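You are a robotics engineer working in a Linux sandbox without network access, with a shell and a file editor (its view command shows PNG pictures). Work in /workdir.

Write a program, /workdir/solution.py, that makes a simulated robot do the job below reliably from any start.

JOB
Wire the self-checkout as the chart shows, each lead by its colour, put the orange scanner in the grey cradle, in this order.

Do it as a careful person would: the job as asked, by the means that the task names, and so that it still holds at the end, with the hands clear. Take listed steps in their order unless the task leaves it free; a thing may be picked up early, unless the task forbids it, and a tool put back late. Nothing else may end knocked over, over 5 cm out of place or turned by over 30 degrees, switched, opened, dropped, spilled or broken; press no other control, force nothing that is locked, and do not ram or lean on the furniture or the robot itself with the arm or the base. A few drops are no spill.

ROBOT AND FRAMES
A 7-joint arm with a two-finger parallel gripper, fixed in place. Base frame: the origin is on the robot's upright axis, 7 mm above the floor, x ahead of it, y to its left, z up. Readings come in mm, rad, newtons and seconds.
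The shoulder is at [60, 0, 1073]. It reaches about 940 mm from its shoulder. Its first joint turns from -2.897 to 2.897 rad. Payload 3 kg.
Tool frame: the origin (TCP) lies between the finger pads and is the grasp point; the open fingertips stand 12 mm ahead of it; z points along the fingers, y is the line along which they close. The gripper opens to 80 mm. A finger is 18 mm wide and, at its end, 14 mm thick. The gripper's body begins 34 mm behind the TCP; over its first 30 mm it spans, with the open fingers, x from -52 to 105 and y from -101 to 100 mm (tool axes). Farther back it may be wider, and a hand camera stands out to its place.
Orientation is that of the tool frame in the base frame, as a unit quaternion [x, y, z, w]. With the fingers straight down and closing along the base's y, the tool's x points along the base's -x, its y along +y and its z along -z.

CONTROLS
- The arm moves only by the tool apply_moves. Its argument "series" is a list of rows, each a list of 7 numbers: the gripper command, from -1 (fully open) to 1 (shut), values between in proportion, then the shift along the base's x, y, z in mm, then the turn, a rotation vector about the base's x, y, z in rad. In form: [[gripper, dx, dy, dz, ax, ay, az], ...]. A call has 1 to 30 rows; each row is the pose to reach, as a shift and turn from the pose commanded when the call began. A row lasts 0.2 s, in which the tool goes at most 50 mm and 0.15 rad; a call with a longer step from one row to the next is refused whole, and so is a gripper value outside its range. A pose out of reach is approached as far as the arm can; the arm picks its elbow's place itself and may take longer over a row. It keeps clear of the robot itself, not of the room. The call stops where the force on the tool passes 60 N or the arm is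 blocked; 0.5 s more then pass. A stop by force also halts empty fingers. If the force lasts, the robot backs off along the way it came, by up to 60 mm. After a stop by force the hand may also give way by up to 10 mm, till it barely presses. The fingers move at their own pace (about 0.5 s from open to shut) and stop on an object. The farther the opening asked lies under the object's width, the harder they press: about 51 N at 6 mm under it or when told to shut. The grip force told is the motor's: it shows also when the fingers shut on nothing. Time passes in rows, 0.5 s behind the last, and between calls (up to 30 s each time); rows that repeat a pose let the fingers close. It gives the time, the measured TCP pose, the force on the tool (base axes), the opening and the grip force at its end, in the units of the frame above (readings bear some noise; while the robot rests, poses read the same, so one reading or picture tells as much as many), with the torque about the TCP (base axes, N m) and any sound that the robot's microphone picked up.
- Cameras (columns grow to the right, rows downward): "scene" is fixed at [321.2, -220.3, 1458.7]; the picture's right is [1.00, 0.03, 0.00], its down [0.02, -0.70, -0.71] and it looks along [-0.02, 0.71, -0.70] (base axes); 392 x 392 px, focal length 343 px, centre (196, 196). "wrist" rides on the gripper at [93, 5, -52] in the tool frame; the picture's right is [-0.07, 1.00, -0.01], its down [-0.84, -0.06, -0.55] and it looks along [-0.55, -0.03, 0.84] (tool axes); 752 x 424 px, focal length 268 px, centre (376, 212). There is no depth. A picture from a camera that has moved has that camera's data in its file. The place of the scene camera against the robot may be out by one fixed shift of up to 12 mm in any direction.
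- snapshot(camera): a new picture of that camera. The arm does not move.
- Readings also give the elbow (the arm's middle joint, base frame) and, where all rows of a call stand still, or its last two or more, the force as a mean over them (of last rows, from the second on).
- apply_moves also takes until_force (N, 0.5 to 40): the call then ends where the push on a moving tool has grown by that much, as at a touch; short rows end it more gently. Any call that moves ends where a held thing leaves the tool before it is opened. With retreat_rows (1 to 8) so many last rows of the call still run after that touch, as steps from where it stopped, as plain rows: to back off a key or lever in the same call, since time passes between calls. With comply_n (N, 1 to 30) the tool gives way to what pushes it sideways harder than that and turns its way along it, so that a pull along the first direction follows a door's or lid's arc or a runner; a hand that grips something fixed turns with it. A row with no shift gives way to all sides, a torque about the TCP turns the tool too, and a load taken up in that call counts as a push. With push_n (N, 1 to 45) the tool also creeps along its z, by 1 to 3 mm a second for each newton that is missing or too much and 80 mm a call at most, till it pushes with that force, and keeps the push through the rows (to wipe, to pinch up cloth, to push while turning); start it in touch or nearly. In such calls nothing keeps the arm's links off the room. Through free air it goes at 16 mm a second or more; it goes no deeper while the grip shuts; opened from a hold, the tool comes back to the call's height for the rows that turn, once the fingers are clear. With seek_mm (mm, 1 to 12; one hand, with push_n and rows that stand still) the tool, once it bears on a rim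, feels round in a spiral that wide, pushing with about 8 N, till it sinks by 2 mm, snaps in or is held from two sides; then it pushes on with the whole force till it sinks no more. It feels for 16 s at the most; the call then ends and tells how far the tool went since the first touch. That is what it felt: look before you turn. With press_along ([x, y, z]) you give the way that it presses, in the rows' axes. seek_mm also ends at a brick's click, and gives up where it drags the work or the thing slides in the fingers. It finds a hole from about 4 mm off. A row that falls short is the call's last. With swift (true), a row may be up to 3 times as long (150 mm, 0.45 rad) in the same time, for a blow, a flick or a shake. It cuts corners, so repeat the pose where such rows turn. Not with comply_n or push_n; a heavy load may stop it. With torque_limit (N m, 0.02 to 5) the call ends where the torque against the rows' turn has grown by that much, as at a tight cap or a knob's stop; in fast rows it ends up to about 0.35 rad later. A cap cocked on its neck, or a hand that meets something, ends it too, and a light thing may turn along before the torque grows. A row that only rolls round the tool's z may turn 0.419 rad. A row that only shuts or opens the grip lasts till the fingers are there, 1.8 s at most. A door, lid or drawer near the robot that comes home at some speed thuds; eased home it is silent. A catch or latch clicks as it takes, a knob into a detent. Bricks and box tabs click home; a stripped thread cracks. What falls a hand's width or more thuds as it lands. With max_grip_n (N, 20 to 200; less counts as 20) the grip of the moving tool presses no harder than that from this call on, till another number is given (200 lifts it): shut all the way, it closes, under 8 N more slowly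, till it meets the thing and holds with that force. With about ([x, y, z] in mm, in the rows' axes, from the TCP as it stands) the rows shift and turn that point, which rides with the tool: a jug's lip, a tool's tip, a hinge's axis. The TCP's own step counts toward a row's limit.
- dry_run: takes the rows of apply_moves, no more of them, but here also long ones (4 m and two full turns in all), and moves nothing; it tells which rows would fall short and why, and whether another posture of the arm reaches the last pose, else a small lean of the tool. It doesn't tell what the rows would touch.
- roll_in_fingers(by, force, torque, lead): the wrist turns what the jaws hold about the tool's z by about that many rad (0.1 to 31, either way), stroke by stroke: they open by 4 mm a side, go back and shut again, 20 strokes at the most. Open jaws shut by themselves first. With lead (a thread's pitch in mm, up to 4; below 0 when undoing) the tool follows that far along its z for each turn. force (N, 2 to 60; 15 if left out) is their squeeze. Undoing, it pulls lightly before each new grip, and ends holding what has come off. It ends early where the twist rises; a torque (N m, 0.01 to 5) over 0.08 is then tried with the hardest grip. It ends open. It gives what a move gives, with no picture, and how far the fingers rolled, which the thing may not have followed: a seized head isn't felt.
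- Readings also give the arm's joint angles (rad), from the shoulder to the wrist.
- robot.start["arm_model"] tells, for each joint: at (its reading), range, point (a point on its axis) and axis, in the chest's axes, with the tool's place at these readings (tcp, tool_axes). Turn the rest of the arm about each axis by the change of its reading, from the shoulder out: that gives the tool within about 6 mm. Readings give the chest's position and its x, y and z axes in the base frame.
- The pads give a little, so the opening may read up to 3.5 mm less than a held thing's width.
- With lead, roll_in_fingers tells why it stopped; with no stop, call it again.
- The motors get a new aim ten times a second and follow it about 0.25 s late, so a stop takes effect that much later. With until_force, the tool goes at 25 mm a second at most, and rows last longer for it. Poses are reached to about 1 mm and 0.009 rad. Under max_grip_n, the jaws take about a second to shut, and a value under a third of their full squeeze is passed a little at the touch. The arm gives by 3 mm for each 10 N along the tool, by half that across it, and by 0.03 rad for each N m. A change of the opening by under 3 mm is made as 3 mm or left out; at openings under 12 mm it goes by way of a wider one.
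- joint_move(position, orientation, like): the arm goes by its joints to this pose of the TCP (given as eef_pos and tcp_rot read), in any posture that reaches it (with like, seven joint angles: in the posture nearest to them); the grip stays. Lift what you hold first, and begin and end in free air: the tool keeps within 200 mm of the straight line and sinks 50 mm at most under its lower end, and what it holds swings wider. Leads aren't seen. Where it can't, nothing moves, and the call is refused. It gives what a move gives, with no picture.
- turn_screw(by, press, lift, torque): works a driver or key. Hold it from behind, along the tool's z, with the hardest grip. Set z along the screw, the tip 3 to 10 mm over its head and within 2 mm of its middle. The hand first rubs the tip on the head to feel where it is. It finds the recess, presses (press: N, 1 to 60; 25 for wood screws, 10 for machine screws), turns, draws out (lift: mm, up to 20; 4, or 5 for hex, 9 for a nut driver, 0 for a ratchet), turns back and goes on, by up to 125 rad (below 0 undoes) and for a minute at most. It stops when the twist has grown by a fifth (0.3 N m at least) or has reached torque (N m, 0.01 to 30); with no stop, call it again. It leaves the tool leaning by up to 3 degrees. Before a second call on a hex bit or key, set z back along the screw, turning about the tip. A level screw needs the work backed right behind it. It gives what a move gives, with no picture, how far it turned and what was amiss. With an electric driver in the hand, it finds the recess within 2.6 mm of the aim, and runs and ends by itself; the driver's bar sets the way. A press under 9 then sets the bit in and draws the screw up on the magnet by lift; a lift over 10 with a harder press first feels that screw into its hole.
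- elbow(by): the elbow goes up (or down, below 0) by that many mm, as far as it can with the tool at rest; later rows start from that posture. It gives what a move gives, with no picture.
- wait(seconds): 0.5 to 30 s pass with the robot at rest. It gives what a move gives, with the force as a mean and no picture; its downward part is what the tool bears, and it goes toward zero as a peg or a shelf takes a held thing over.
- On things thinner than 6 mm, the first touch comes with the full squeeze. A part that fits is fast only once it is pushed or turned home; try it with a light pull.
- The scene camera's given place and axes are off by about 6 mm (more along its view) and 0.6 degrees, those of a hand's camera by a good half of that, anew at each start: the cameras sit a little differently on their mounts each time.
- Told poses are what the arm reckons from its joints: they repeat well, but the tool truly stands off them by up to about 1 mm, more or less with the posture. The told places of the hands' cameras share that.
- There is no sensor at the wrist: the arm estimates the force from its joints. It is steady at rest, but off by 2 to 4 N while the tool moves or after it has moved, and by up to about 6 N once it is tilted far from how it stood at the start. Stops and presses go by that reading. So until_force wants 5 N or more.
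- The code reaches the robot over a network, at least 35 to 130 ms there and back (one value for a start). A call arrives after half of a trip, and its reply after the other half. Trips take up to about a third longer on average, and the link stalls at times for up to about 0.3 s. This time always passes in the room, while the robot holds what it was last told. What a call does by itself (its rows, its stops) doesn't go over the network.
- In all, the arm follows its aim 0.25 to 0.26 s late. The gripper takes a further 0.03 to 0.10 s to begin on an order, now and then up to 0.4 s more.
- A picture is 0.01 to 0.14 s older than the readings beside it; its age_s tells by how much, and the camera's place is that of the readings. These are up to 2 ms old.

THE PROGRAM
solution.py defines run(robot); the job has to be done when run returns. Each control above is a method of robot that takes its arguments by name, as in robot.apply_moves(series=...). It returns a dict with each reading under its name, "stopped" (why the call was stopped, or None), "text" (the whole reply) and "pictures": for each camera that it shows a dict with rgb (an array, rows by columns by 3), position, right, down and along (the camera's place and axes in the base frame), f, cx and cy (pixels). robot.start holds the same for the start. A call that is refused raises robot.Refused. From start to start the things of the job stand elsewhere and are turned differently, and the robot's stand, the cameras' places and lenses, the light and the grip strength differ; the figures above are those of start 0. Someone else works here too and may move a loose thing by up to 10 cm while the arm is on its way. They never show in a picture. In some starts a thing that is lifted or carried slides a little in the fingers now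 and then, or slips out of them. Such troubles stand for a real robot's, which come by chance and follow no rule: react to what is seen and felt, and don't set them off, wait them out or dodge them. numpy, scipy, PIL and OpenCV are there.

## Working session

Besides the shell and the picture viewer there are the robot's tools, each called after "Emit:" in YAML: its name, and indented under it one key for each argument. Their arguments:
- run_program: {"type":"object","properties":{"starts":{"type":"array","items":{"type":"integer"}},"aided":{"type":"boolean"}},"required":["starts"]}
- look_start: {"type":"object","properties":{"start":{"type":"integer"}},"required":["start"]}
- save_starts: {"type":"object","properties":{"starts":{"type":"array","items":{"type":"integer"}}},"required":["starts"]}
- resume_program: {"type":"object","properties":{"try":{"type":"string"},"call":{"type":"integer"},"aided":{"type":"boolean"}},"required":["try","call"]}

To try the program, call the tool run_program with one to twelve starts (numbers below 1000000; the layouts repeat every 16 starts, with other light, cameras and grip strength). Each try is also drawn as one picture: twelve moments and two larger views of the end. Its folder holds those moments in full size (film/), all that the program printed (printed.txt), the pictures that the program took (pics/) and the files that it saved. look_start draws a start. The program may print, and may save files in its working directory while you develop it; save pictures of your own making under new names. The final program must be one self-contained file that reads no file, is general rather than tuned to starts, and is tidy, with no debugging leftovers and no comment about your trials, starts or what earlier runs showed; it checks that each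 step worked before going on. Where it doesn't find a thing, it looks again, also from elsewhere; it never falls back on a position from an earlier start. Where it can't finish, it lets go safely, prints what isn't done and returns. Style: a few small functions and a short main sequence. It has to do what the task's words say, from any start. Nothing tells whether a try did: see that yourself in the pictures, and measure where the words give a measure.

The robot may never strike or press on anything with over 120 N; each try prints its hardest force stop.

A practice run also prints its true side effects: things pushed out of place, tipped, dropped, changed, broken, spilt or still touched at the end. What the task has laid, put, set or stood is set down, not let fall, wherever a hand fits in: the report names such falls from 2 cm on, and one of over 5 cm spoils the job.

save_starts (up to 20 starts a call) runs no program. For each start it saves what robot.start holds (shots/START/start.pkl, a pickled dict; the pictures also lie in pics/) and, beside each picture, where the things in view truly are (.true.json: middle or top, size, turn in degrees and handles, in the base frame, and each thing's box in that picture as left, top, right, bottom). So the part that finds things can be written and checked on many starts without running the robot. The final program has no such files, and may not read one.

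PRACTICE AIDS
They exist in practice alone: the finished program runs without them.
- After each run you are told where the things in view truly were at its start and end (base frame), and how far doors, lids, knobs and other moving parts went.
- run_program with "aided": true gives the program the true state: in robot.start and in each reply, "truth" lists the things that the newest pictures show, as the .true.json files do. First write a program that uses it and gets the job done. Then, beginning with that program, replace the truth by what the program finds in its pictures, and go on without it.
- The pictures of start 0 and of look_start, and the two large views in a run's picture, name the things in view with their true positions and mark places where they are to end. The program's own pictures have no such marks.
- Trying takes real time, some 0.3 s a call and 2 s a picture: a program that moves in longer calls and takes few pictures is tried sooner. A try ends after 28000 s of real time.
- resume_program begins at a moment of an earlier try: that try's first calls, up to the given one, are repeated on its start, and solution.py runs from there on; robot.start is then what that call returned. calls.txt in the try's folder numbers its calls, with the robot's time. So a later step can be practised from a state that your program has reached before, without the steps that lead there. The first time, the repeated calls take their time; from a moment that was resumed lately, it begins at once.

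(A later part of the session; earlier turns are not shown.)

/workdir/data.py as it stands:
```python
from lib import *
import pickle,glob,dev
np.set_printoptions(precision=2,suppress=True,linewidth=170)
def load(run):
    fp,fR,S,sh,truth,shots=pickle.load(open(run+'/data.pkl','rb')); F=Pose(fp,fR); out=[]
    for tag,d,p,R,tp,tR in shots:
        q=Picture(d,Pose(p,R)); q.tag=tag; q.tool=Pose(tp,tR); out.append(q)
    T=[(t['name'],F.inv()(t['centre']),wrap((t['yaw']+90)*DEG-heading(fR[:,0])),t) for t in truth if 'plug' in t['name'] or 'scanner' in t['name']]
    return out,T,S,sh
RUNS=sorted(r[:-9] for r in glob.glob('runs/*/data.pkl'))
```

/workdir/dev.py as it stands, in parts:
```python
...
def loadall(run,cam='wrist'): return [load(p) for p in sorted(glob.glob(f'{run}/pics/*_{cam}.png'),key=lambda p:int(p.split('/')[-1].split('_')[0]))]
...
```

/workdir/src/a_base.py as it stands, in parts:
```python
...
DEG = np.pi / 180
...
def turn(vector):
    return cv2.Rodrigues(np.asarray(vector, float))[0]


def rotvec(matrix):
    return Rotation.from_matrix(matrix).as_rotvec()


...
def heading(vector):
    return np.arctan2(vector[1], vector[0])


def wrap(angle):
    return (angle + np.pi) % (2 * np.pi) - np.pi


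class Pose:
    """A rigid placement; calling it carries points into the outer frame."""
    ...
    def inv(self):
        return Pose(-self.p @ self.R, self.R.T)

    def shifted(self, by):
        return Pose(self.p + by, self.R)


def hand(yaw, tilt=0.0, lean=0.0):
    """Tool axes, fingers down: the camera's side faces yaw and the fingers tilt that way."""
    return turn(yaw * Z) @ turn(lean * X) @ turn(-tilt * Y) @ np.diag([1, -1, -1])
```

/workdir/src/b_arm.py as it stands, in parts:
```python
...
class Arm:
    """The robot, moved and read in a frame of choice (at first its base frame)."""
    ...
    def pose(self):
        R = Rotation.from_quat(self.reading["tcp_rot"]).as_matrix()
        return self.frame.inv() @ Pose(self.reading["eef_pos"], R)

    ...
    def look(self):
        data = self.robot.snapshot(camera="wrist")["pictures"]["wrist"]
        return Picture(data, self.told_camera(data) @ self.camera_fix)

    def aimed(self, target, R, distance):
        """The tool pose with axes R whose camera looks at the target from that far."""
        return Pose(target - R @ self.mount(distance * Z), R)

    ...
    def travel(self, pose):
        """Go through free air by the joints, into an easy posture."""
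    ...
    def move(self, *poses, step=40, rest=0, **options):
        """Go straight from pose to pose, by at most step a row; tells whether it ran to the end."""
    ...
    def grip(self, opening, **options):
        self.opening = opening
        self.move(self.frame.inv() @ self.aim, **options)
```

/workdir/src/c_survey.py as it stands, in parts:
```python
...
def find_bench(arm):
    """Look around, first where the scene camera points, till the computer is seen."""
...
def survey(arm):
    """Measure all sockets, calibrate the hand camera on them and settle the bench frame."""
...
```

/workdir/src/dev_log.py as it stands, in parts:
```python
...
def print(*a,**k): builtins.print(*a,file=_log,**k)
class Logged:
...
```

View /workdir/v/a.png

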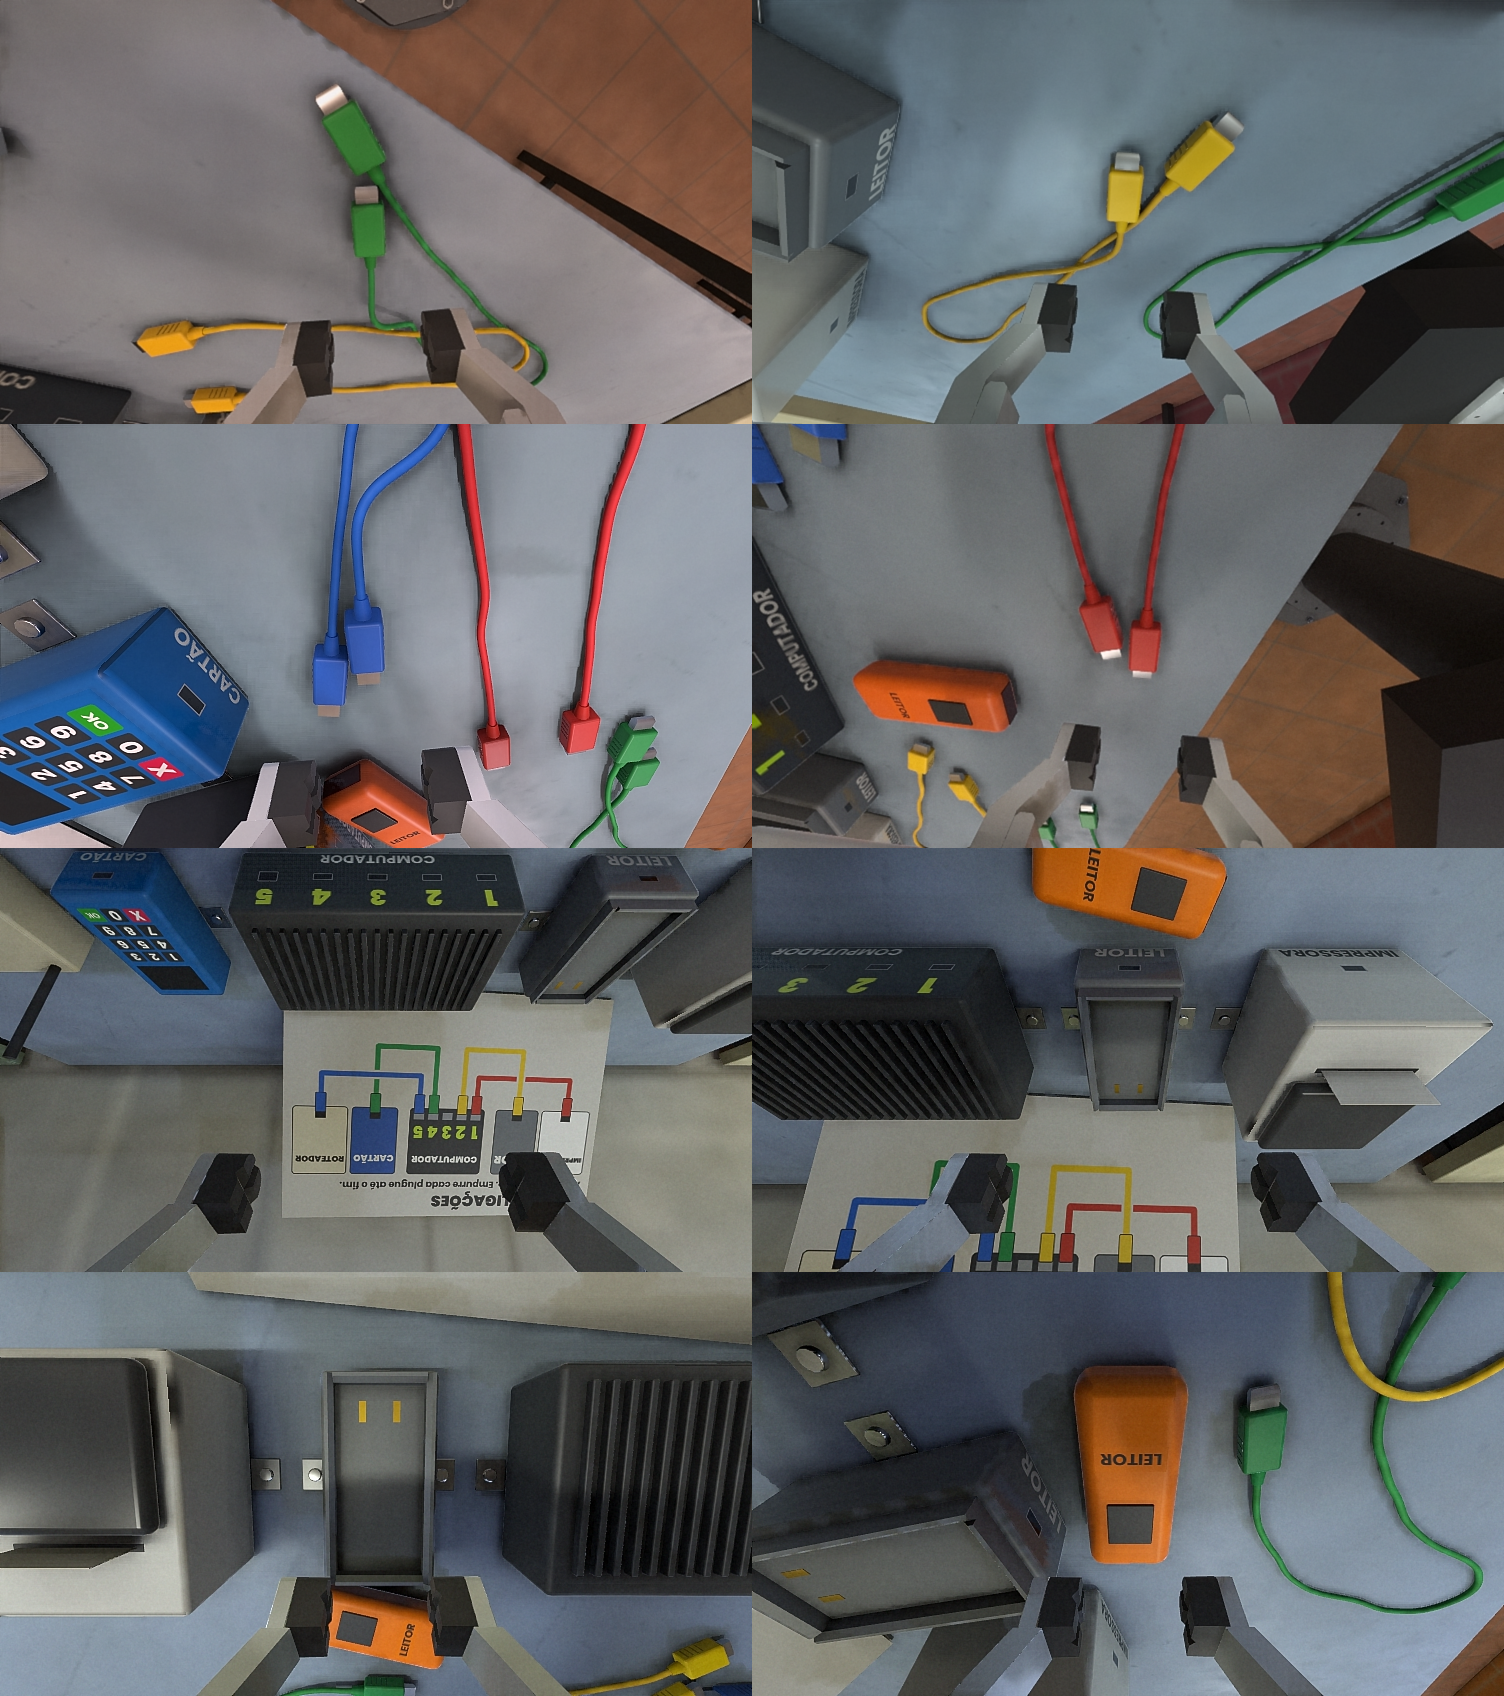

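```bash
cd /workdir && cat > src/x4.py <<'EOF'
def run(robot):
    robot=Logged(robot); arm=robot.arm=Arm(robot)
    find_bench(arm); S=survey(arm); print('FRAME',arm.frame.p,heading(arm.frame.R[:,0])/DEG,'FIX',arm.camera_fix.p,rotvec(arm.camera_fix.R)/DEG); print(S.T)
    shots=[]
    def shot(tag):
        p=arm.look(); shots.append((tag,dict(rgb=p.rgb,f=p.f,cx=p.centre[0]+.5,cy=p.centre[1]+.5),p.pose.p,p.pose.R,arm.pose.p,arm.pose.R))
    def get(name):
        robot.snapshot(camera='scene')
        out=[(arm.frame.inv()(t['centre']),wrap((t['yaw']+90)*DEG-heading(arm.frame.R[:,0])),t['tilt'],t['foot_top_z']) for t in robot.truth if t['name']==name]
        print(name,[(c.round().tolist(),round(y/DEG),t,z[1]-z[0]) for c,y,t,z in out]); return out
    def slide(name,k,yaw,tilt,op,by,rot,relax=0):
        print('==SLIDE',name,tilt,op,by,rot)
        c,y,_,_=get(name)[k]; tilt*=DEG; low=12*np.cos(tilt)+9*np.sin(tilt)
        yaw=y if yaw is None else yaw*DEG
        arm.grip(op); g=Pose(c*[1,1,0]+(low+12)*Z,hand(yaw,tilt))
        arm.travel(g.shifted(70*Z)); arm.move(g.shifted(10*Z)); arm.move(g.shifted(-6*Z),step=1.5,until_force=5)
        p=arm.pose.shifted(relax*Z); arm.move(Pose(p.p+by,turn(rot*DEG*Z)@p.R),step=6); shot('slid'); get(name)
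        arm.move(arm.pose.shifted(70*Z)); get(name)
    slide('blue plug',1,90,15,0,[0,-70,0],0)
    slide('green plug',0,None,0,0,[0,-50,0],40)
    slide('red plug',0,135,0,6,[-80,0,0],-60)
    # scanner aside
    c,y,_,_=get('orange scanner')[0]
    arm.grip(60); g=Pose(c*[1,1,0]+[0,36,22],hand(90*DEG,35*DEG)); arm.travel(g.shifted([0,-40,80])); arm.move(g.shifted([0,-5,25])); arm.move(g,step=2,until_force=6); shot('hook')
    arm.move(arm.pose.shifted(-70*Y),step=6); arm.move(arm.pose.shifted(80*Z))
    # shallow grips
    for col,i,k,side,tilt,high in (('yellow',0,3,1,0,4.5),('blue',0,6,-1,0,4.5),('red',0,2,-1,8,4.5),('green',0,0,1,32,3)):
        print('==PLUG',col,k,side,tilt)
        c,y,_,_=get(col+' plug')[i]; d=turn(y*Z)@X; tilt*=DEG; low=12*np.cos(tilt)+9*np.sin(tilt)
        tip,h,off=(13,7,-1.5) if col=='blue' else (9,6,.5)
        body=Pose(c*[1,1,0]+off*d+h*Z,turn(y*Z))
        g=Pose(body.p*[1,1,0]-3*d+(low+high)*Z,hand(y+(side<0)*np.pi,side*tilt))
        arm.grip(28); arm.travel(g.shifted(70*Z)); shot('hover'); arm.move(g.shifted(14*Z)); arm.move(g,step=2,until_force=6)
        arm.grip(0); shot('held'); held=arm.pose.inv()@body
        at=lambda gap:Pose(S[k]-(16+gap)*Y,turn(90*DEG*Z))@held.inv()
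        arm.move(g.shifted(70*Z),step=15); arm.move(at(40).shifted(45*Z),step=20); shot('carried'); print('expect',(arm.pose@held)([-off,0,0])); get(col+' plug')
        arm.move(at(tip+6).shifted(20*Z),at(tip+3),step=10); shot('before')
        arm.move(at(tip+3),push_n=25,seek_mm=4,press_along=(arm.frame.R@Y).tolist(),rest=3); arm.aim=arm.frame@arm.pose
        print('SEAT',arm.pose.p-at(0).p,'expect',S[k]-(16+off)*Y); shot('in'); get(col+' plug')
        arm.move(arm.pose.shifted(-.5*Y)); arm.grip(24); arm.move(arm.pose.shifted(-60*arm.pose.R[:,2])); shot('left')
    print('==CRADLE')
    c,y,_,_=get('orange scanner')[0]; d=turn(y*Z)@X; tilt=25*DEG; low=12*np.cos(tilt)+9*np.sin(tilt)
    body=Pose(c*[1,1,0]+13*Z,turn(y*Z)); g=Pose(c*[1,1,0]-10*d+(low+11)*Z,hand(y,tilt))
    arm.grip(60); arm.travel(g.shifted(70*Z)); arm.move(g.shifted(25*Z)); arm.move(g,step=2,until_force=6); arm.grip(0); held=arm.pose.inv()@body
    goal=Pose([S[1][0],65.5,59],turn(90*DEG*Z))@held.inv()
    arm.move(g.shifted(90*Z),step=15); arm.move(goal.shifted(40*Z),step=20); shot('scanner'); get('orange scanner'); arm.move(goal.shifted(14*Z)); arm.move(goal.shifted(-5*Z),step=1.5,until_force=6); print('goal',goal.p)
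    arm.grip(56); arm.move(arm.pose.shifted(-70*arm.pose.R[:,2])); shot('cradled'); get('orange scanner')
    arm.travel(arm.aimed([0,-180,0],hand(90*DEG,25*DEG),330)); shot('end')
    pickle.dump((arm.frame.p,arm.frame.R,S,arm.shoulder,robot.truth,shots),open('exp.pkl','wb'))
EOF
cat src/a_base.py src/b_arm.py src/c_survey.py src/dev_log.py src/x4.py > solution.py
```

```text
(no output)
```

Emit:
run_program:
  starts: [39]
  aided: true

```text
start 39: the program crashed; ended at 66 s after 55 calls; force stops 0; side effects: none; picture: runs/008_start39/film.png
truly, at the start (base frame, mm): red lead middle [531.0, 265.0, 736.0]; red plug middle [379.0, 273.0, 739.0], turned 77.0 degrees; red plug middle [391.0, 326.0, 739.0], turned 77.0 degrees; yellow lead middle [321.0, 468.0, 736.0]; yellow plug middle [437.0, 404.0, 739.0], turned -105.0 degrees; yellow plug middle [477.0, 419.0, 739.0], turned -110.0 degrees; green lead middle [162.0, 600.0, 736.0]; green plug middle [280.0, 482.0, 739.0], turned -160.0 degrees; green plug middle [282.0, 581.0, 739.0], turned -138.0 degrees; blue lead middle [616.0, 245.0, 737.0]; blue plug middle [476.0, 370.0, 740.0], turned 47.0 degrees; blue plug middle [602.0, 364.0, 740.0], turned 50.0 degrees; orange scanner middle [326.0, 627.0, 746.0], turned 30.0 degrees; grey cradle top [406.0, 705.0, 779.0], turned -46.0 degrees
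truly, at the end (base frame, mm): red lead middle [528.0, 264.0, 736.0]; red plug middle [372.0, 273.0, 739.0], turned 77.0 degrees; red plug middle [391.0, 326.0, 739.0], turned 77.0 degrees; yellow lead middle [321.0, 468.0, 736.0]; yellow plug middle [437.0, 404.0, 739.0], turned -105.0 degrees; yellow plug middle [477.0, 419.0, 739.0], turned -110.0 degrees; green lead middle [156.0, 600.0, 736.0]; blue lead middle [615.0, 244.0, 737.0]; blue plug middle [476.0, 369.0, 740.0], turned 46.0 degrees; blue plug middle [602.0, 364.0, 740.0], turned 49.0 degrees; grey cradle top [406.0, 705.0, 779.0], turned -46.0 degrees
Traceback (most recent call last):
  File "solution.py", line 394, in run
    c,y,_,_=get('orange scanner')[0]
            ~~~~~~~~~~~~~~~~~~~~~^^^
IndexError: list index out of range
```

```bash
cd /workdir && sed -n '/^FRAME/,$p' runs/008_start39/log.txt | ./lg | cut -c1-230
```

```text
FRAME [496.41 515.42 733.25] -46.23985916927973 FIX [-1.61 -0.78  2.64] [-0.35  0.06 -0.27]
[[-345.03 -199.92  -79.91  -39.98   -0.04   39.97   79.97  199.97  345.19]
 [   0.35    0.29   -0.01   -0.03   -0.03   -0.      0.08    0.32    0.31]
 [  29.84   29.9    30.15   30.09   30.01   29.93   29.82   29.62   29.68]]
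==SLIDE blue plug 15 0 [0 -70 0] 0
blue plug [([91.0 -115.0 7.0] -177 90 14.0) ([182.0 -28.0 7.0] -174 90 14.0)]
   #26 apply t=27.7 p=[108.2 -64.9 120.1] F=[0.1 1.1 1.3] w=0.0/33.0 1
   #27 joint t=32.8 p=[182.5 -28.6 96.1] F=[-0.9 0.6 0.1] w=0.0/33.5 0
   #28 apply t=33.7 p=[182.3 -28.6 36.6] F=[0.5 1.0 0.6] w=0.0/33.5 2
   #29 apply t=36.0 p=[182.5 -28.2 28.0] F=[0.2 2.4 2.4] w=0.0/33.0 {'until_force': 5} 11 stopped in row 9:  changed by as much as was asked
   #30 apply t=39.0 p=[182.3 -98.6 28.4] F=[-0.8 2.1 1.8] w=0.0/33.8 12
blue plug [([91.0 -115.0 7.0] -177 90 14.0) ([182.0 -28.0 7.0] -175 90 14.0)]
   #33 apply t=40.0 p=[182.4 -98.6 98.6] F=[0.1 1.7 -0.5] w=0.0/33.4 2
blue plug [([91.0 -115.0 7.0] -177 90 14.0) ([182.0 -28.0 7.0] -175 90 14.0)]
==SLIDE green plug 0 0 [0 -50 0] 40
green plug [([-126.0 -179.0 6.0] -24 89 13.0) ([-196.0 -109.0 6.0] -2 90 12.0)]
   #36 apply t=40.8 p=[182.3 -98.6 98.3] F=[0.1 1.6 -0.3] w=0.0/33.1 1
   #37 joint t=45.0 p=[-125.5 -179.7 94.2] F=[-0.1 1.8 1.1] w=0.0/33.2 0
   #38 apply t=45.9 p=[-126.0 -179.2 33.7] F=[-1.1 0.7 0.5] w=0.0/33.4 2
   #39 apply t=48.2 p=[-125.9 -179.2 24.3] F=[-0.0 1.4 3.5] w=0.0/33.5 {'until_force': 5} 11 stopped in row 9:  changed by as much as was asked
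   #40 apply t=50.6 p=[-126.2 -229.6 23.6] F=[0.1 1.3 2.1] w=0.0/33.5 9
green plug [([-125.0 -185.0 6.0] -15 89 12.0) ([-196.0 -109.0 6.0] -2 90 12.0)]
   #43 apply t=51.6 p=[-125.5 -230.1 93.0] F=[-1.1 -0.3 -2.4] w=0.0/33.0 2
green plug [([-125.0 -185.0 6.0] -15 89 12.0) ([-196.0 -109.0 6.0] -2 90 12.0)]
==SLIDE red plug 0 6 [-80 0 0] -60
red plug [([94.0 -252.0 6.0] -147 90 12.0) ([64.0 -207.0 6.0] -147 90 12.0)]
   #46 apply t=52.6 p=[-125.9 -230.0 93.2] F=[-0.5 0.5 -0.3] w=6.0/0.0 1
   #47 joint t=57.8 p=[94.4 -252.5 94.2] F=[-0.5 0.2 1.6] w=6.0/0.1 0
   #48 apply t=58.8 p=[93.9 -252.3 33.5] F=[-1.7 1.3 0.5] w=6.0/0.1 2
   #49 apply t=61.0 p=[94.4 -252.5 24.3] F=[-0.8 0.3 0.5] w=6.0/0.0 {'until_force': 5} 11 stopped in row 9:  changed by as much as was asked
   #50 apply t=64.3 p=[46.7 -252.3 24.0] F=[-0.7 2.3 -0.5] w=6.0/0.1 14 out of reach approached as far as the arm can: row 9 (row 9: joint 7 at its end (1 is at the shoulder); short by 4.0 mm and 0.052 rad)
red plug [([89.0 -258.0 6.0] -147 90 12.0) ([64.0 -207.0 6.0] -147 90 12.0)]
   #53 apply t=65.9 p=[46.9 -251.8 32.5] F=[-0.8 1.6 0.7] w=6.0/0.1 2 out of reach approached as far as the arm can: row 1 (row 1: joint 7 at its end (1 is at the shoulder); short by 28.0 mm and 0.0 rad)
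red plug [([89.0 -258.0 6.0] -147 90 12.0) ([64.0 -207.0 6.0] -147 90 12.0)]
orange scanner []
```

```bash
cd /workdir && python3 - <<'EOF'
s=open('src/x4.py').read()
s=s.replace("        robot.snapshot(camera='scene')\n","        robot.snapshot(camera='scene'); a=robot.truth; robot.snapshot(camera='wrist')\n        robot.truth=max((a,robot.truth),key=lambda T:sum(t['name']==name for t in T))\n")
s=s.replace("rot,relax=0):","rot,relax=0,**kw):").replace("step=6); shot('slid'); get(name)","step=6,**kw); shot('slid')")
s=s.replace("""    slide('blue plug',1,90,15,0,[0,-70,0],0)
    slide('green plug',0,None,0,0,[0,-50,0],40)
    slide('red plug',0,135,0,6,[-80,0,0],-60)
""","""    sc=get('orange scanner')[0]
    slide('blue plug',1,90,15,0,[0,-70,0],0,-2.5)
    slide('green plug',0,None,0,0,[0,-50,0],40,push_n=8)
    slide('red plug',0,33,0,6,[-60,0,0],-40,-2)
""").replace("    c,y,_,_=get('orange scanner')[0]\n    arm.grip(60); g=","    c=sc[0]\n    arm.grip(60); g=")
s=s.replace("c,y,_,_=get(col+' plug')[i];","arm.travel(arm.aimed([0,-180,0],hand(90*DEG,25*DEG),330)); c,y,_,_=get(col+' plug')[i];").replace("    print('==CRADLE')\n","    print('==CRADLE'); arm.travel(arm.aimed([0,-180,0],hand(90*DEG,25*DEG),330))\n")
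open('src/x4.py','w').write(s)
EOF
cat src/a_base.py src/b_arm.py src/c_survey.py src/dev_log.py src/x4.py > solution.py
```

```text
(no output)
```

Emit:
run_program:
  starts: [39]
  aided: true

```text
start 39: the program crashed; ended at 27 s after 26 calls; force stops 0; side effects: none; picture: runs/009_start39/film.png
truly, at the start (base frame, mm): red lead middle [531.0, 265.0, 736.0]; red plug middle [379.0, 273.0, 739.0], turned 77.0 degrees; red plug middle [391.0, 326.0, 739.0], turned 77.0 degrees; yellow lead middle [321.0, 468.0, 736.0]; yellow plug middle [437.0, 404.0, 739.0], turned -105.0 degrees; yellow plug middle [477.0, 419.0, 739.0], turned -110.0 degrees; green lead middle [162.0, 600.0, 736.0]; green plug middle [280.0, 482.0, 739.0], turned -160.0 degrees; green plug middle [282.0, 581.0, 739.0], turned -138.0 degrees; blue lead middle [616.0, 245.0, 737.0]; blue plug middle [476.0, 370.0, 740.0], turned 47.0 degrees; blue plug middle [602.0, 364.0, 740.0], turned 50.0 degrees; orange scanner middle [326.0, 627.0, 746.0], turned 30.0 degrees; grey cradle top [406.0, 705.0, 779.0], turned -46.0 degrees
truly, at the end (base frame, mm): red lead middle [531.0, 265.0, 736.0]; red plug middle [379.0, 273.0, 739.0], turned 77.0 degrees; red plug middle [391.0, 326.0, 739.0], turned 77.0 degrees; yellow lead middle [321.0, 468.0, 736.0]; yellow plug middle [437.0, 404.0, 739.0], turned -105.0 degrees; yellow plug middle [477.0, 419.0, 739.0], turned -110.0 degrees; green lead middle [162.0, 600.0, 736.0]; green plug middle [280.0, 482.0, 739.0], turned -160.0 degrees; green plug middle [282.0, 581.0, 739.0], turned -138.0 degrees; blue lead middle [616.0, 245.0, 737.0]; blue plug middle [476.0, 370.0, 740.0], turned 47.0 degrees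; blue plug middle [602.0, 364.0, 740.0], turned 50.0 degrees; wiring chart middle [627.0, 774.0, 872.0], turned -51.0 degrees
Traceback (most recent call last):
  File "solution.py", line 391, in run
    sc=get('orange scanner')[0]
       ~~~~~~~~~~~~~~~~~~~~~^^^
IndexError: list index out of range
```

```bash
cd /workdir && sed -n '/^==SLIDE/,$p' runs/009_start39/log.txt | ./lg | cut -c1-250
```

```text
(no output)
```

```bash
cd /workdir && sed -i "s/^    sc=get('orange scanner')\[0\]/    arm.travel(arm.aimed([0,-180,0],hand(90*DEG,25*DEG),330)); sc=get('orange scanner')[0]/" src/x4.py && cat src/a_base.py src/b_arm.py src/c_survey.py src/dev_log.py src/x4.py > solution.py
```

```text
(no output)
```

Emit:
run_program:
  starts: [39]
  aided: true

```text
start 39: the program crashed; ended at 203 s after 182 calls; force stops 1, the hardest at 60 N; side effects: sc scanner is still touched; picture: runs/010_start39/film.png
truly, at the start (base frame, mm): red lead middle [531.0, 265.0, 736.0]; red plug middle [379.0, 273.0, 739.0], turned 77.0 degrees; red plug middle [391.0, 326.0, 739.0], turned 77.0 degrees; yellow lead middle [321.0, 468.0, 736.0]; yellow plug middle [437.0, 404.0, 739.0], turned -105.0 degrees; yellow plug middle [477.0, 419.0, 739.0], turned -110.0 degrees; green lead middle [162.0, 600.0, 736.0]; green plug middle [280.0, 482.0, 739.0], turned -160.0 degrees; green plug middle [282.0, 581.0, 739.0], turned -138.0 degrees; blue lead middle [616.0, 245.0, 737.0]; blue plug middle [476.0, 370.0, 740.0], turned 47.0 degrees; blue plug middle [602.0, 364.0, 740.0], turned 50.0 degrees; orange scanner middle [326.0, 627.0, 746.0], turned 30.0 degrees; grey cradle top [406.0, 705.0, 779.0], turned -46.0 degrees
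truly, at the end (base frame, mm): red lead middle [433.0, 425.0, 741.0]; red plug middle [430.0, 561.0, 764.0], turned -43.0 degrees; red plug middle [329.0, 349.0, 739.0], turned 151.0 degrees; yellow lead middle [276.0, 608.0, 746.0]; yellow plug middle [457.0, 534.0, 763.0], turned -48.0 degrees; yellow plug middle [301.0, 593.0, 739.0], turned -159.0 degrees; green lead middle [131.0, 653.0, 740.0]; green plug middle [245.0, 752.0, 764.0], turned -45.0 degrees; green plug middle [267.0, 588.0, 739.0], turned -118.0 degrees; blue lead middle [491.0, 291.0, 741.0]; blue plug middle [542.0, 448.0, 764.0], turned -45.0 degrees; blue plug middle [602.0, 382.0, 740.0], turned -14.0 degrees; orange scanner middle [365.0, 669.0, 829.0], turned -13.0 degrees; grey cradle top [406.0, 705.0, 779.0], turned -46.0 degrees; wiring chart middle [627.0, 774.0, 872.0], turned -51.0 degrees
Traceback (most recent call last):
  File "solution.py", line 419, in run
    arm.move(g.shifted(90*Z),step=15); arm.move(goal.shifted(40*Z),step=20); shot('scanner'); get('orange scanner'); arm.move(goal.shifted(14*Z)); arm.move(goal.shifted(-5*Z),step=1.5,until_force=6); print('goal',goal.p)
                                                                                                                                                   ~~~~~~~~^^^^^^^^^^^^^^^^^^^^^^^^^^^^^^^^^^^^^^^^^^^
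  File "solution.py", line 203, in move
    self.reading = self.robot.apply_moves(series=np.array(rows).tolist(), **options)
                   ~~~~~~~~~~~~~~~~~~~~~~^^^^^^^^^^^^^^^^^^^^^^^^^^^^^^^^^^^^^^^^^^^
  File "solution.py", line 359, in call
    try: r=getattr(s.r,name)(**kw)
           ~~~~~~~~~~~~~~~~~^^^^^^
Refused: the rows must be a list of 1 to 30 entries
```

```bash
cd /workdir && sed -n '/^==SLIDE/,$p' runs/010_start39/log.txt | ./lg | cut -c1-250
```

```text
==SLIDE blue plug 15 0 [0 -70 0] 0
blue plug [([91.0 -115.0 7.0] -177 90 14.0) ([182.0 -28.0 7.0] -174 90 14.0)]
   #30 apply t=32.2 p=[-1.5 -172.6 242.7] F=[-0.3 3.2 2.6] w=0.0/33.4 1
   #31 joint t=34.0 p=[182.4 -28.8 95.5] F=[0.3 1.1 2.1] w=0.0/33.2 0
   #32 apply t=35.0 p=[182.3 -28.2 36.4] F=[-1.5 1.0 0.2] w=0.0/33.7 2
   #33 apply t=37.0 p=[182.6 -27.9 28.1] F=[-1.0 1.3 1.9] w=0.0/33.4 {'until_force': 5} 11 stopped in row 8:  changed by as much as was asked
   #34 apply t=40.0 p=[182.7 -98.6 25.5] F=[0.0 1.8 0.3] w=0.0/33.4 12
   #36 apply t=41.0 p=[182.2 -99.6 95.3] F=[0.4 0.9 1.1] w=0.0/33.1 2
blue plug [([91.0 -115.0 7.0] -177 90 14.0) ([182.0 -28.0 7.0] -175 90 14.0)]
==SLIDE green plug 0 0 [0 -50 0] 40
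green plug [([-126.0 -179.0 6.0] -24 89 13.0) ([-196.0 -109.0 6.0] -2 90 12.0)]
   #41 apply t=41.9 p=[182.3 -99.3 95.0] F=[0.1 1.6 1.5] w=0.0/33.2 1
   #42 joint t=46.0 p=[-125.6 -179.9 93.6] F=[-1.1 0.3 0.3] w=0.0/33.4 0
   #43 apply t=46.9 p=[-125.3 -179.9 33.5] F=[-0.8 1.2 2.4] w=0.0/33.3 2
   #44 apply t=49.3 p=[-125.8 -179.6 24.1] F=[-1.6 0.2 3.3] w=0.0/33.1 {'until_force': 5} 11 stopped in row 9:  changed by as much as was asked
   #45 apply t=51.4 p=[-124.8 -213.9 24.2] F=[0.7 1.9 0.6] w=0.1/0.3 {'push_n': 8} 9  stopped in row 8:  passed its limit at 60 N 
   #47 apply t=52.4 p=[-125.5 -214.8 94.2] F=[-0.5 0.5 -1.4] w=0.0/0.0 2 
green plug [([-126.0 -202.0 6.0] -9 89 13.0) ([-195.0 -109.0 6.0] -1 90 12.0)]
==SLIDE red plug 0 6 [-60 0 0] -40
red plug [([94.0 -252.0 6.0] -147 90 12.0) ([64.0 -207.0 6.0] -147 90 12.0)]
   #52 apply t=53.8 p=[-125.5 -214.3 94.4] F=[-0.4 0.6 -0.7] w=6.0/0.1 1 
   #53 joint t=55.9 p=[94.5 -252.3 93.7] F=[-0.4 1.5 0.4] w=6.0/0.0 0 
   #54 apply t=56.8 p=[93.5 -252.0 33.9] F=[-1.7 1.7 2.2] w=6.0/0.0 2 
   #55 apply t=59.2 p=[93.7 -252.0 24.3] F=[-1.6 0.5 1.5] w=6.0/0.1 {'until_force': 5} 11  stopped in row 9:  changed by as much as was asked
   #56 apply t=62.0 p=[33.8 -252.6 21.8] F=[-0.3 2.0 0.6] w=6.0/0.0 11 
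   #58 apply t=63.0 p=[34.8 -253.5 91.4] F=[0.0 2.1 1.3] w=6.0/0.0 2 
red plug [([72.0 -255.0 6.0] -151 90 12.0) ([64.0 -207.0 6.0] -147 90 12.0)]
   #61 apply t=64.3 p=[34.8 -253.3 91.4] F=[-0.1 2.3 1.5] w=60.2/0.0 1 
   #62 joint t=66.1 p=[-198.9 -49.3 101.7] F=[-2.0 1.9 2.7] w=60.2/0.0 0 
   #63 apply t=67.1 p=[-198.4 -15.0 46.7] F=[-1.0 2.3 3.2] w=60.2/0.0 2 
   #64 apply t=68.6 p=[-198.9 -13.7 40.9] F=[-0.0 2.3 3.6] w=60.2/0.0 {'until_force': 6} 13  stopped in row 5:  changed by as much as was asked
   #66 apply t=71.6 p=[-198.4 -83.7 41.6] F=[-1.0 1.5 1.4] w=60.2/0.1 12 
   #67 apply t=72.8 p=[-198.1 -84.2 121.6] F=[-2.0 2.5 0.9] w=60.2/0.1 3 
==PLUG yellow 3 1 0
   #68 joint t=75.0 p=[-1.0 -172.2 242.2] F=[-0.8 0.3 1.7] w=60.2/0.1 0 
yellow plug [([39.0 -120.0 6.0] 31 90 12.0) ([56.0 -81.0 6.0] 25 90 12.0)]
   #71 apply t=76.1 p=[-1.0 -172.1 242.2] F=[-0.6 0.5 1.7] w=28.2/0.0 1 
   #72 joint t=77.8 p=[37.3 -120.7 86.3] F=[-1.0 1.1 1.8] w=28.2/0.0 0 
   #74 apply t=78.8 p=[37.1 -120.7 31.0] F=[-0.5 2.2 1.1] w=28.2/0.0 2 
   #75 apply t=81.0 p=[37.3 -120.9 16.8] F=[0.1 -0.1 2.9] w=28.2/0.0 {'until_force': 6} 8 
   #76 apply t=81.9 p=[37.2 -120.8 17.1] F=[0.6 0.2 2.5] w=17.0/43.3 1 
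   #78 apply t=83.5 p=[36.8 -121.1 86.2] F=[-0.2 1.1 -1.3] w=17.0/43.4 5 
   #79 apply t=85.6 p=[-40.3 -58.5 86.8] F=[0.3 -0.7 1.4] w=17.0/42.2 8 
expect [-39.98 -56.22  75.7 ]
yellow plug [([-41.0 -56.0 75.0] 89 90 12.0) ([58.0 -86.0 6.0] 23 90 12.0)]
   #83 apply t=87.7 p=[-40.1 -31.0 41.3] F=[-0.6 0.5 1.3] w=17.0/43.1 7 
SEAT [0.11 0.78 0.93] expect [-39.98 -16.54  30.07]
yellow plug [([-40.0 -16.0 31.0] 90 87 14.0) ([58.0 -86.0 6.0] 23 90 12.0)]
   #89 apply t=94.0 p=[-40.2 -18.0 42.1] F=[-0.6 0.6 0.0] w=17.0/42.9 1 
   #90 apply t=94.9 p=[-40.1 -18.0 42.1] F=[-0.4 0.9 0.2] w=24.1/0.1 1 
   #91 apply t=95.9 p=[-40.1 -13.9 101.4] F=[1.3 0.5 0.3] w=24.1/0.1 2 
==PLUG blue 6 -1 0
   #93 joint t=98.2 p=[-1.4 -172.7 242.5] F=[-2.0 2.1 1.2] w=24.1/0.1 0 
blue plug [([92.0 -116.0 7.0] -178 90 14.0) ([182.0 -28.0 7.0] -175 90 14.0)]
   #96 apply t=99.5 p=[-1.4 -172.4 242.6] F=[-2.2 2.2 1.3] w=27.9/0.0 1 
   #97 joint t=101.8 p=[95.8 -115.4 85.9] F=[0.8 1.1 -0.5] w=27.9/0.1 0 
   #99 apply t=102.8 p=[95.8 -115.9 30.6] F=[-1.4 1.3 0.4] w=27.9/0.1 2 
   #100 apply t=105.0 p=[96.2 -115.3 16.7] F=[-0.5 1.0 2.5] w=27.9/0.1 {'until_force': 6} 8 
   #101 apply t=105.9 p=[96.2 -115.3 16.8] F=[-0.6 1.0 2.5] w=16.0/43.1 1 
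   #103 apply t=107.5 p=[96.2 -116.2 86.2] F=[-0.4 -0.3 0.0] w=16.0/43.3 5 
   #104 apply t=110.6 p=[80.4 -59.2 84.6] F=[-2.2 1.3 1.2] w=16.0/43.2 13 
expect [ 80.02 -54.56  74.8 ]
blue plug [([80.0 -55.0 75.0] 90 90 14.0) ([174.0 -19.0 7.0] 160 90 14.0)]
   #108 apply t=112.8 p=[80.5 -34.5 39.5] F=[0.3 0.2 2.5] w=16.0/42.8 7 
SEAT [0.18 0.86 0.92] expect [ 79.95 -14.39  29.88]
blue plug [([80.0 -14.0 31.0] 90 88 16.0) ([174.0 -19.0 7.0] 160 90 14.0)]
   #114 apply t=118.2 p=[80.5 -18.1 40.6] F=[-2.6 -1.8 -0.9] w=16.0/42.7 1 
   #115 apply t=119.1 p=[80.5 -18.1 40.6] F=[-2.0 -1.2 -0.6] w=24.1/0.1 1 
   #116 apply t=120.0 p=[80.6 -16.2 100.0] F=[-0.7 0.9 -2.4] w=24.1/0.0 2 
==PLUG red 2 -1 8
   #118 joint t=124.4 p=[-1.1 -172.7 242.5] F=[-0.2 0.8 1.9] w=24.1/0.1 0 
red plug [([72.0 -255.0 6.0] -151 90 12.0) ([64.0 -207.0 6.0] -147 90 12.0)]
   #121 apply t=125.2 p=[-1.1 -172.7 242.5] F=[-0.3 1.0 2.1] w=27.9/0.1 1 
   #122 joint t=126.7 p=[74.4 -253.7 87.4] F=[-0.3 0.8 2.2] w=27.9/0.1 0 
   #124 apply t=127.7 p=[74.3 -253.2 31.7] F=[0.3 0.6 1.3] w=27.9/0.0 2 
   #125 apply t=129.8 p=[73.8 -253.8 17.7] F=[-0.1 1.2 2.0] w=27.9/0.0 {'until_force': 6} 8 
   #126 apply t=130.8 p=[73.8 -253.8 17.7] F=[-0.1 1.3 2.0] w=17.0/42.9 1 
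   #128 apply t=132.3 p=[74.5 -254.1 87.6] F=[-0.0 1.0 -1.5] w=17.0/43.2 5 
   #129 apply t=136.3 p=[-79.1 -58.7 86.7] F=[-0.4 0.9 0.0] w=17.0/42.6 17 
expect [-79.25 -56.51  75.01]
red plug [([-79.0 -57.0 75.0] 91 90 12.0) ([19.0 -225.0 6.0] -80 90 12.0)]
   #133 apply t=138.4 p=[-79.7 -30.7 42.1] F=[0.6 1.5 1.2] w=17.0/42.9 7 
SEAT [0.37 0.71 0.97] expect [-79.89 -16.6   30.13]
red plug [([-80.0 -17.0 31.0] 90 87 15.0) ([16.0 -227.0 6.0] -80 90 12.0)]
   #139 apply t=147.5 p=[-79.4 -18.0 42.8] F=[0.7 -0.7 1.1] w=17.0/43.2 1 
   #140 apply t=148.5 p=[-79.4 -18.0 42.8] F=[0.9 -0.3 1.1] w=24.1/0.1 1 
   #141 apply t=149.4 p=[-78.7 -22.8 102.0] F=[-0.3 1.0 0.2] w=24.1/0.1 2 
==PLUG green 0 1 32
   #143 joint t=153.9 p=[-1.1 -172.3 242.5] F=[-0.1 1.8 1.7] w=24.1/0.1 0 
green plug [([-126.0 -202.0 6.0] -9 89 13.0) ([-195.0 -109.0 6.0] -1 90 12.0)]
   #146 apply t=155.0 p=[-1.0 -172.2 242.4] F=[0.0 1.6 1.5] w=27.9/0.1 1 
   #147 joint t=158.7 p=[-129.2 -201.5 87.9] F=[-1.3 -0.6 0.2] w=27.9/0.0 0 
   #149 apply t=159.7 p=[-129.1 -201.6 31.9] F=[-3.2 0.1 -0.3] w=27.9/0.0 2 
   #150 apply t=161.8 p=[-129.0 -201.5 18.7] F=[-2.0 -0.1 1.6] w=27.9/0.1 {'until_force': 6} 8 
   #151 apply t=162.8 p=[-129.2 -201.8 18.4] F=[-2.3 -1.4 2.8] w=17.0/43.3 1 
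   #153 apply t=164.4 p=[-128.5 -201.7 87.5] F=[-1.6 -1.0 -1.2] w=17.0/43.1 5 
   #154 apply t=167.7 p=[-345.1 -58.7 87.0] F=[0.2 1.2 3.0] w=17.0/42.3 14 
expect [-345.32  -55.95   74.61]
green plug [([-345.0 -56.0 75.0] 89 90 12.0) ([-211.0 -114.0 6.0] 21 90 12.0)]
   #158 apply t=169.8 p=[-344.5 -30.6 42.1] F=[-1.7 1.4 4.0] w=17.0/43.1 7 
   #160 apply t=180.2 p=[-344.6 -19.4 44.3] F=[1.5 -0.2 0.9] w=17.0/43.2 {'push_n': 25 'seek_mm': 4} 4 the tool went since the first touch: [5.0 3.4 2.0]  stopped in row 4: it sank and bears again or is held from two sides
SEAT [ 0.22 -0.45  2.16] expect [-345.06  -16.26   29.74]
green plug [([-345.0 -18.0 32.0] 91 85 16.0) ([-211.0 -114.0 6.0] 21 90 12.0)]
   #164 apply t=181.1 p=[-344.6 -19.4 44.3] F=[0.9 1.4 1.8] w=17.0/43.1 1 
   #165 apply t=182.4 p=[-344.9 -19.7 44.2] F=[0.4 1.7 2.2] w=24.1/0.0 1 
   #166 apply t=183.3 p=[-344.6 -47.4 97.2] F=[-1.8 1.6 3.1] w=24.1/0.1 2 
==CRADLE
   #168 joint t=185.8 p=[-1.3 -172.2 242.7] F=[-1.0 4.2 -0.1] w=24.1/0.0 0 
orange scanner [([-200.0 -53.0 13.0] 162 0 26.0)]
   #171 apply t=186.8 p=[-1.2 -172.4 242.4] F=[-0.4 3.6 0.1] w=60.1/0.1 1 
   #172 joint t=193.6 p=[-190.2 -56.1 95.8] F=[0.7 1.6 3.2] w=60.1/0.0 0 
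   #173 apply t=194.5 p=[-189.8 -56.2 51.2] F=[0.8 2.1 2.2] w=60.1/0.0 2 
   #174 apply t=197.2 p=[-190.2 -56.0 35.2] F=[-1.1 3.5 2.4] w=60.1/0.0 {'until_force': 6} 13  stopped in row 11:  changed by as much as was asked
   #175 apply t=198.6 p=[-190.3 -56.1 35.5] F=[-0.1 3.0 2.9] w=43.0/42.8 1 
   #176 apply t=200.3 p=[-190.6 -56.6 115.8] F=[0.5 0.9 0.4] w=43.0/42.7 6 
   #177 apply t=202.2 p=[-195.9 2.8 119.6] F=[-0.8 3.0 -0.9] w=43.0/43.0 10 out of reach approached as far as the arm can: row 6 (row 6: joint 7 at its end (1 is at the shoulder); short by 8.0 mm and 0.087 rad) 
orange scanner [([-203.0 11.0 97.0] 124 0 26.0)]
   #181 apply t=203.1 p=[-195.7 3.3 118.9] F=[-1.2 1.7 0.9] w=43.0/43.1 5 out of reach approached as far as the arm can: row 1 (row 1: joint 7 at its end (1 is at the shoulder); short by 11.0 mm and 0.122 rad) 
   REFUSED apply_moves the rows must be a list of 1 to 30 entries 
```

```bash
cd /workdir && grep seek_mm runs/010_start39/log.txt | cut -c1-400; grep "#45" runs/010_start39/log.txt; sed -i 's/^grep -v snap/grep -vE "snap (wrist|scene)"/' lg; cat > t7.py <<'EOF'
from data import *
import shutil
shutil.copy('runs/010_start39/log.txt','/tmp/x')
P=dev.loadall('runs/010_start39'); by={int(p['path'].split('/')[-1][:3]):p for p in P}; print(list(by))
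EOF
python3 t7.py
```

```text
   #85 apply t=93.1 (8.8) p=[-40.2, -18.0, 42.1] F=[-1.1, 1.2, -1.0] w=17.0/42.9 {'push_n': 25, 'seek_mm': 4} 4 the tool went since the first touch: [5.6, 4.9, 1.0] heard: snap stops so far: 1, the hardest at 60 N stopped in row 4: it sank and bears again, or is held from two sides; the commanded pose is now the measured one
   #110 apply t=117.3 (8.8) p=[80.5, -18.1, 40.6] F=[-2.4, -2.0, -0.7] w=16.0/43.1 {'push_n': 25, 'seek_mm': 4} 4 the tool went since the first touch: [7.0, 6.2, 0.9] heard: snap stops so far: 1, the hardest at 60 N stopped in row 4: it sank and bears again, or is held from two sides; the commanded pose is now the measured one
   #135 apply t=146.6 (16.0) p=[-79.4, -18.0, 42.8] F=[0.5, -0.9, 0.6] w=17.0/43.0 {'push_n': 25, 'seek_mm': 4} 4 the tool went since the first touch: [5.1, 4.3, 1.3] heard: snap stops so far: 1, the hardest at 60 N stopped in row 4: it sank and bears again, or is held from two sides; the commanded pose is now the measured one
   #160 apply t=180.2 (31.1) p=[-344.6, -19.4, 44.3] F=[1.5, -0.2, 0.9] w=17.0/43.2 {'push_n': 25, 'seek_mm': 4} 4 the tool went since the first touch: [5.0, 3.4, 2.0] stops so far: 1, the hardest at 60 N stopped in row 4: it sank and bears again, or is held from two sides; the commanded pose is now the measured one
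   #45 apply t=51.4 (7.2) p=[-124.8, -213.9, 24.2] F=[0.7, 1.9, 0.6] w=0.1/0.3 {'push_n': 8} 9 stops so far: 1, the hardest at 60 N stopped in row 8: the force on the tool passed its limit at 60 N (the readings are from after the stop); the commanded pose is now the measured one
[0, 2, 4, 7, 9, 11, 14, 16, 18, 21, 23, 25, 28, 31, 33, 40, 43, 45, 52, 56, 58, 65, 68, 74, 80, 83, 88, 91, 93, 95, 98, 100, 104, 107, 110, 115, 119, 121, 123, 126, 128, 132, 136, 139, 143, 147, 149, 151, 154, 156, 160, 163, 166, 171, 174, 176, 178, 181, 183, 187, 190, 199, 201]
```

View /workdir/runs/010_start39/film.png

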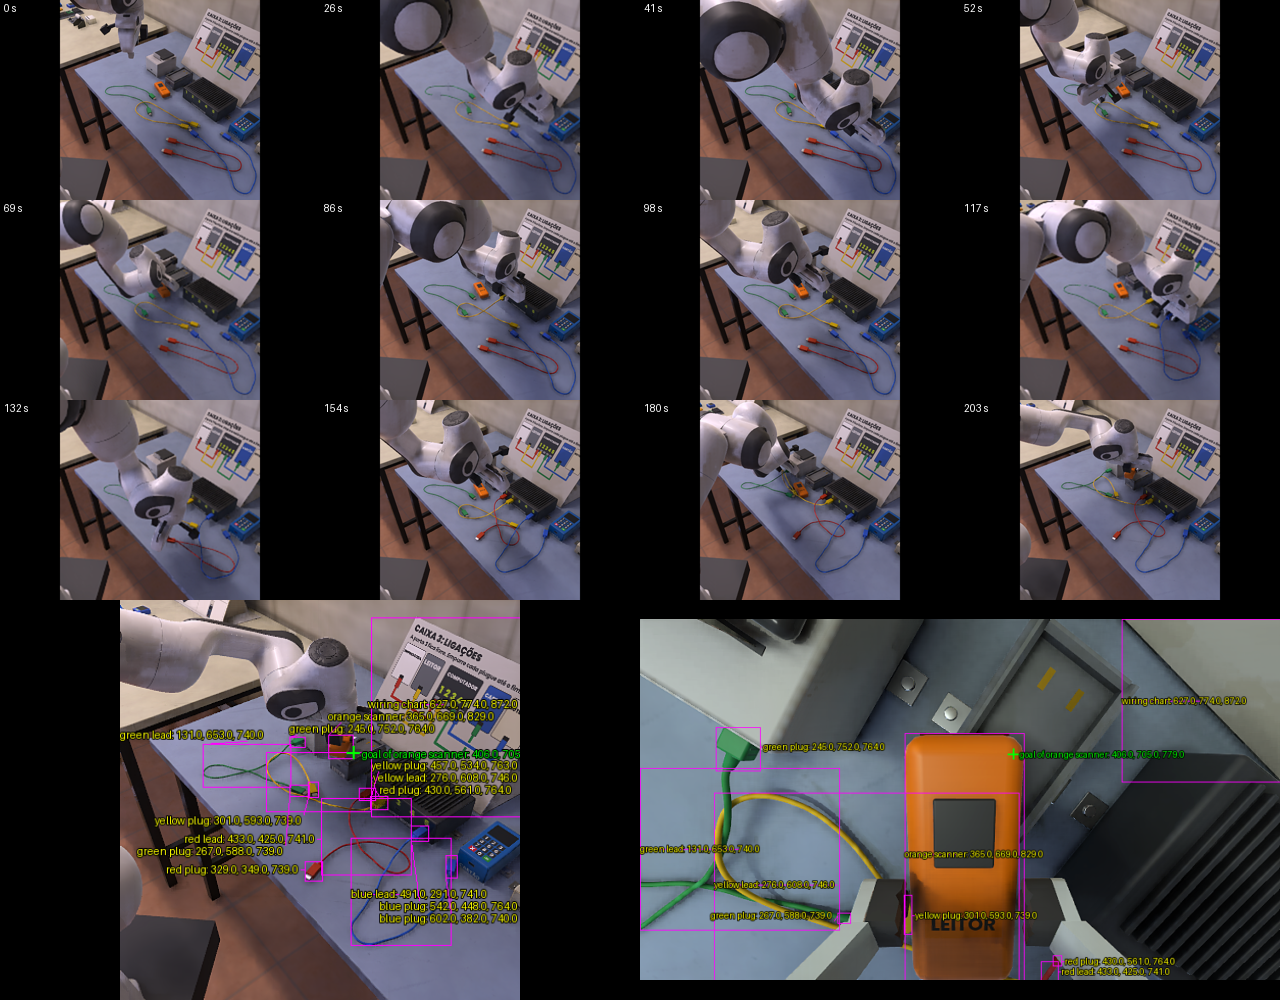

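Emit:
save_starts:
  starts: [49,50,51,52,53,54,55,56,57,58,59,60,61,62,63,47,70,71,73,79]

```text
shots/49: start.pkl, pics/000_scene.true.json, pics/000_wrist.true.json
shots/50: start.pkl, pics/000_scene.true.json, pics/000_wrist.true.json
shots/51: start.pkl, pics/000_scene.true.json, pics/000_wrist.true.json
shots/52: start.pkl, pics/000_scene.true.json, pics/000_wrist.true.json
shots/53: start.pkl, pics/000_scene.true.json, pics/000_wrist.true.json
shots/54: start.pkl, pics/000_scene.true.json, pics/000_wrist.true.json
shots/55: start.pkl, pics/000_scene.true.json, pics/000_wrist.true.json
shots/56: start.pkl, pics/000_scene.true.json, pics/000_wrist.true.json
shots/57: start.pkl, pics/000_scene.true.json, pics/000_wrist.true.json
shots/58: start.pkl, pics/000_scene.true.json, pics/000_wrist.true.json
shots/59: start.pkl, pics/000_scene.true.json, pics/000_wrist.true.json
shots/60: start.pkl, pics/000_scene.true.json, pics/000_wrist.true.json
shots/61: start.pkl, pics/000_scene.true.json, pics/000_wrist.true.json
shots/62: start.pkl, pics/000_scene.true.json, pics/000_wrist.true.json
shots/63: start.pkl, pics/000_scene.true.json, pics/000_wrist.true.json
shots/47: start.pkl, pics/000_scene.true.json, pics/000_wrist.true.json
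shots/70: start.pkl, pics/000_scene.true.json, pics/000_wrist.true.json
shots/71: start.pkl, pics/000_scene.true.json, pics/000_wrist.true.json
shots/73: start.pkl, pics/000_scene.true.json, pics/000_wrist.true.json
shots/79: start.pkl, pics/000_scene.true.json, pics/000_wrist.true.json
```

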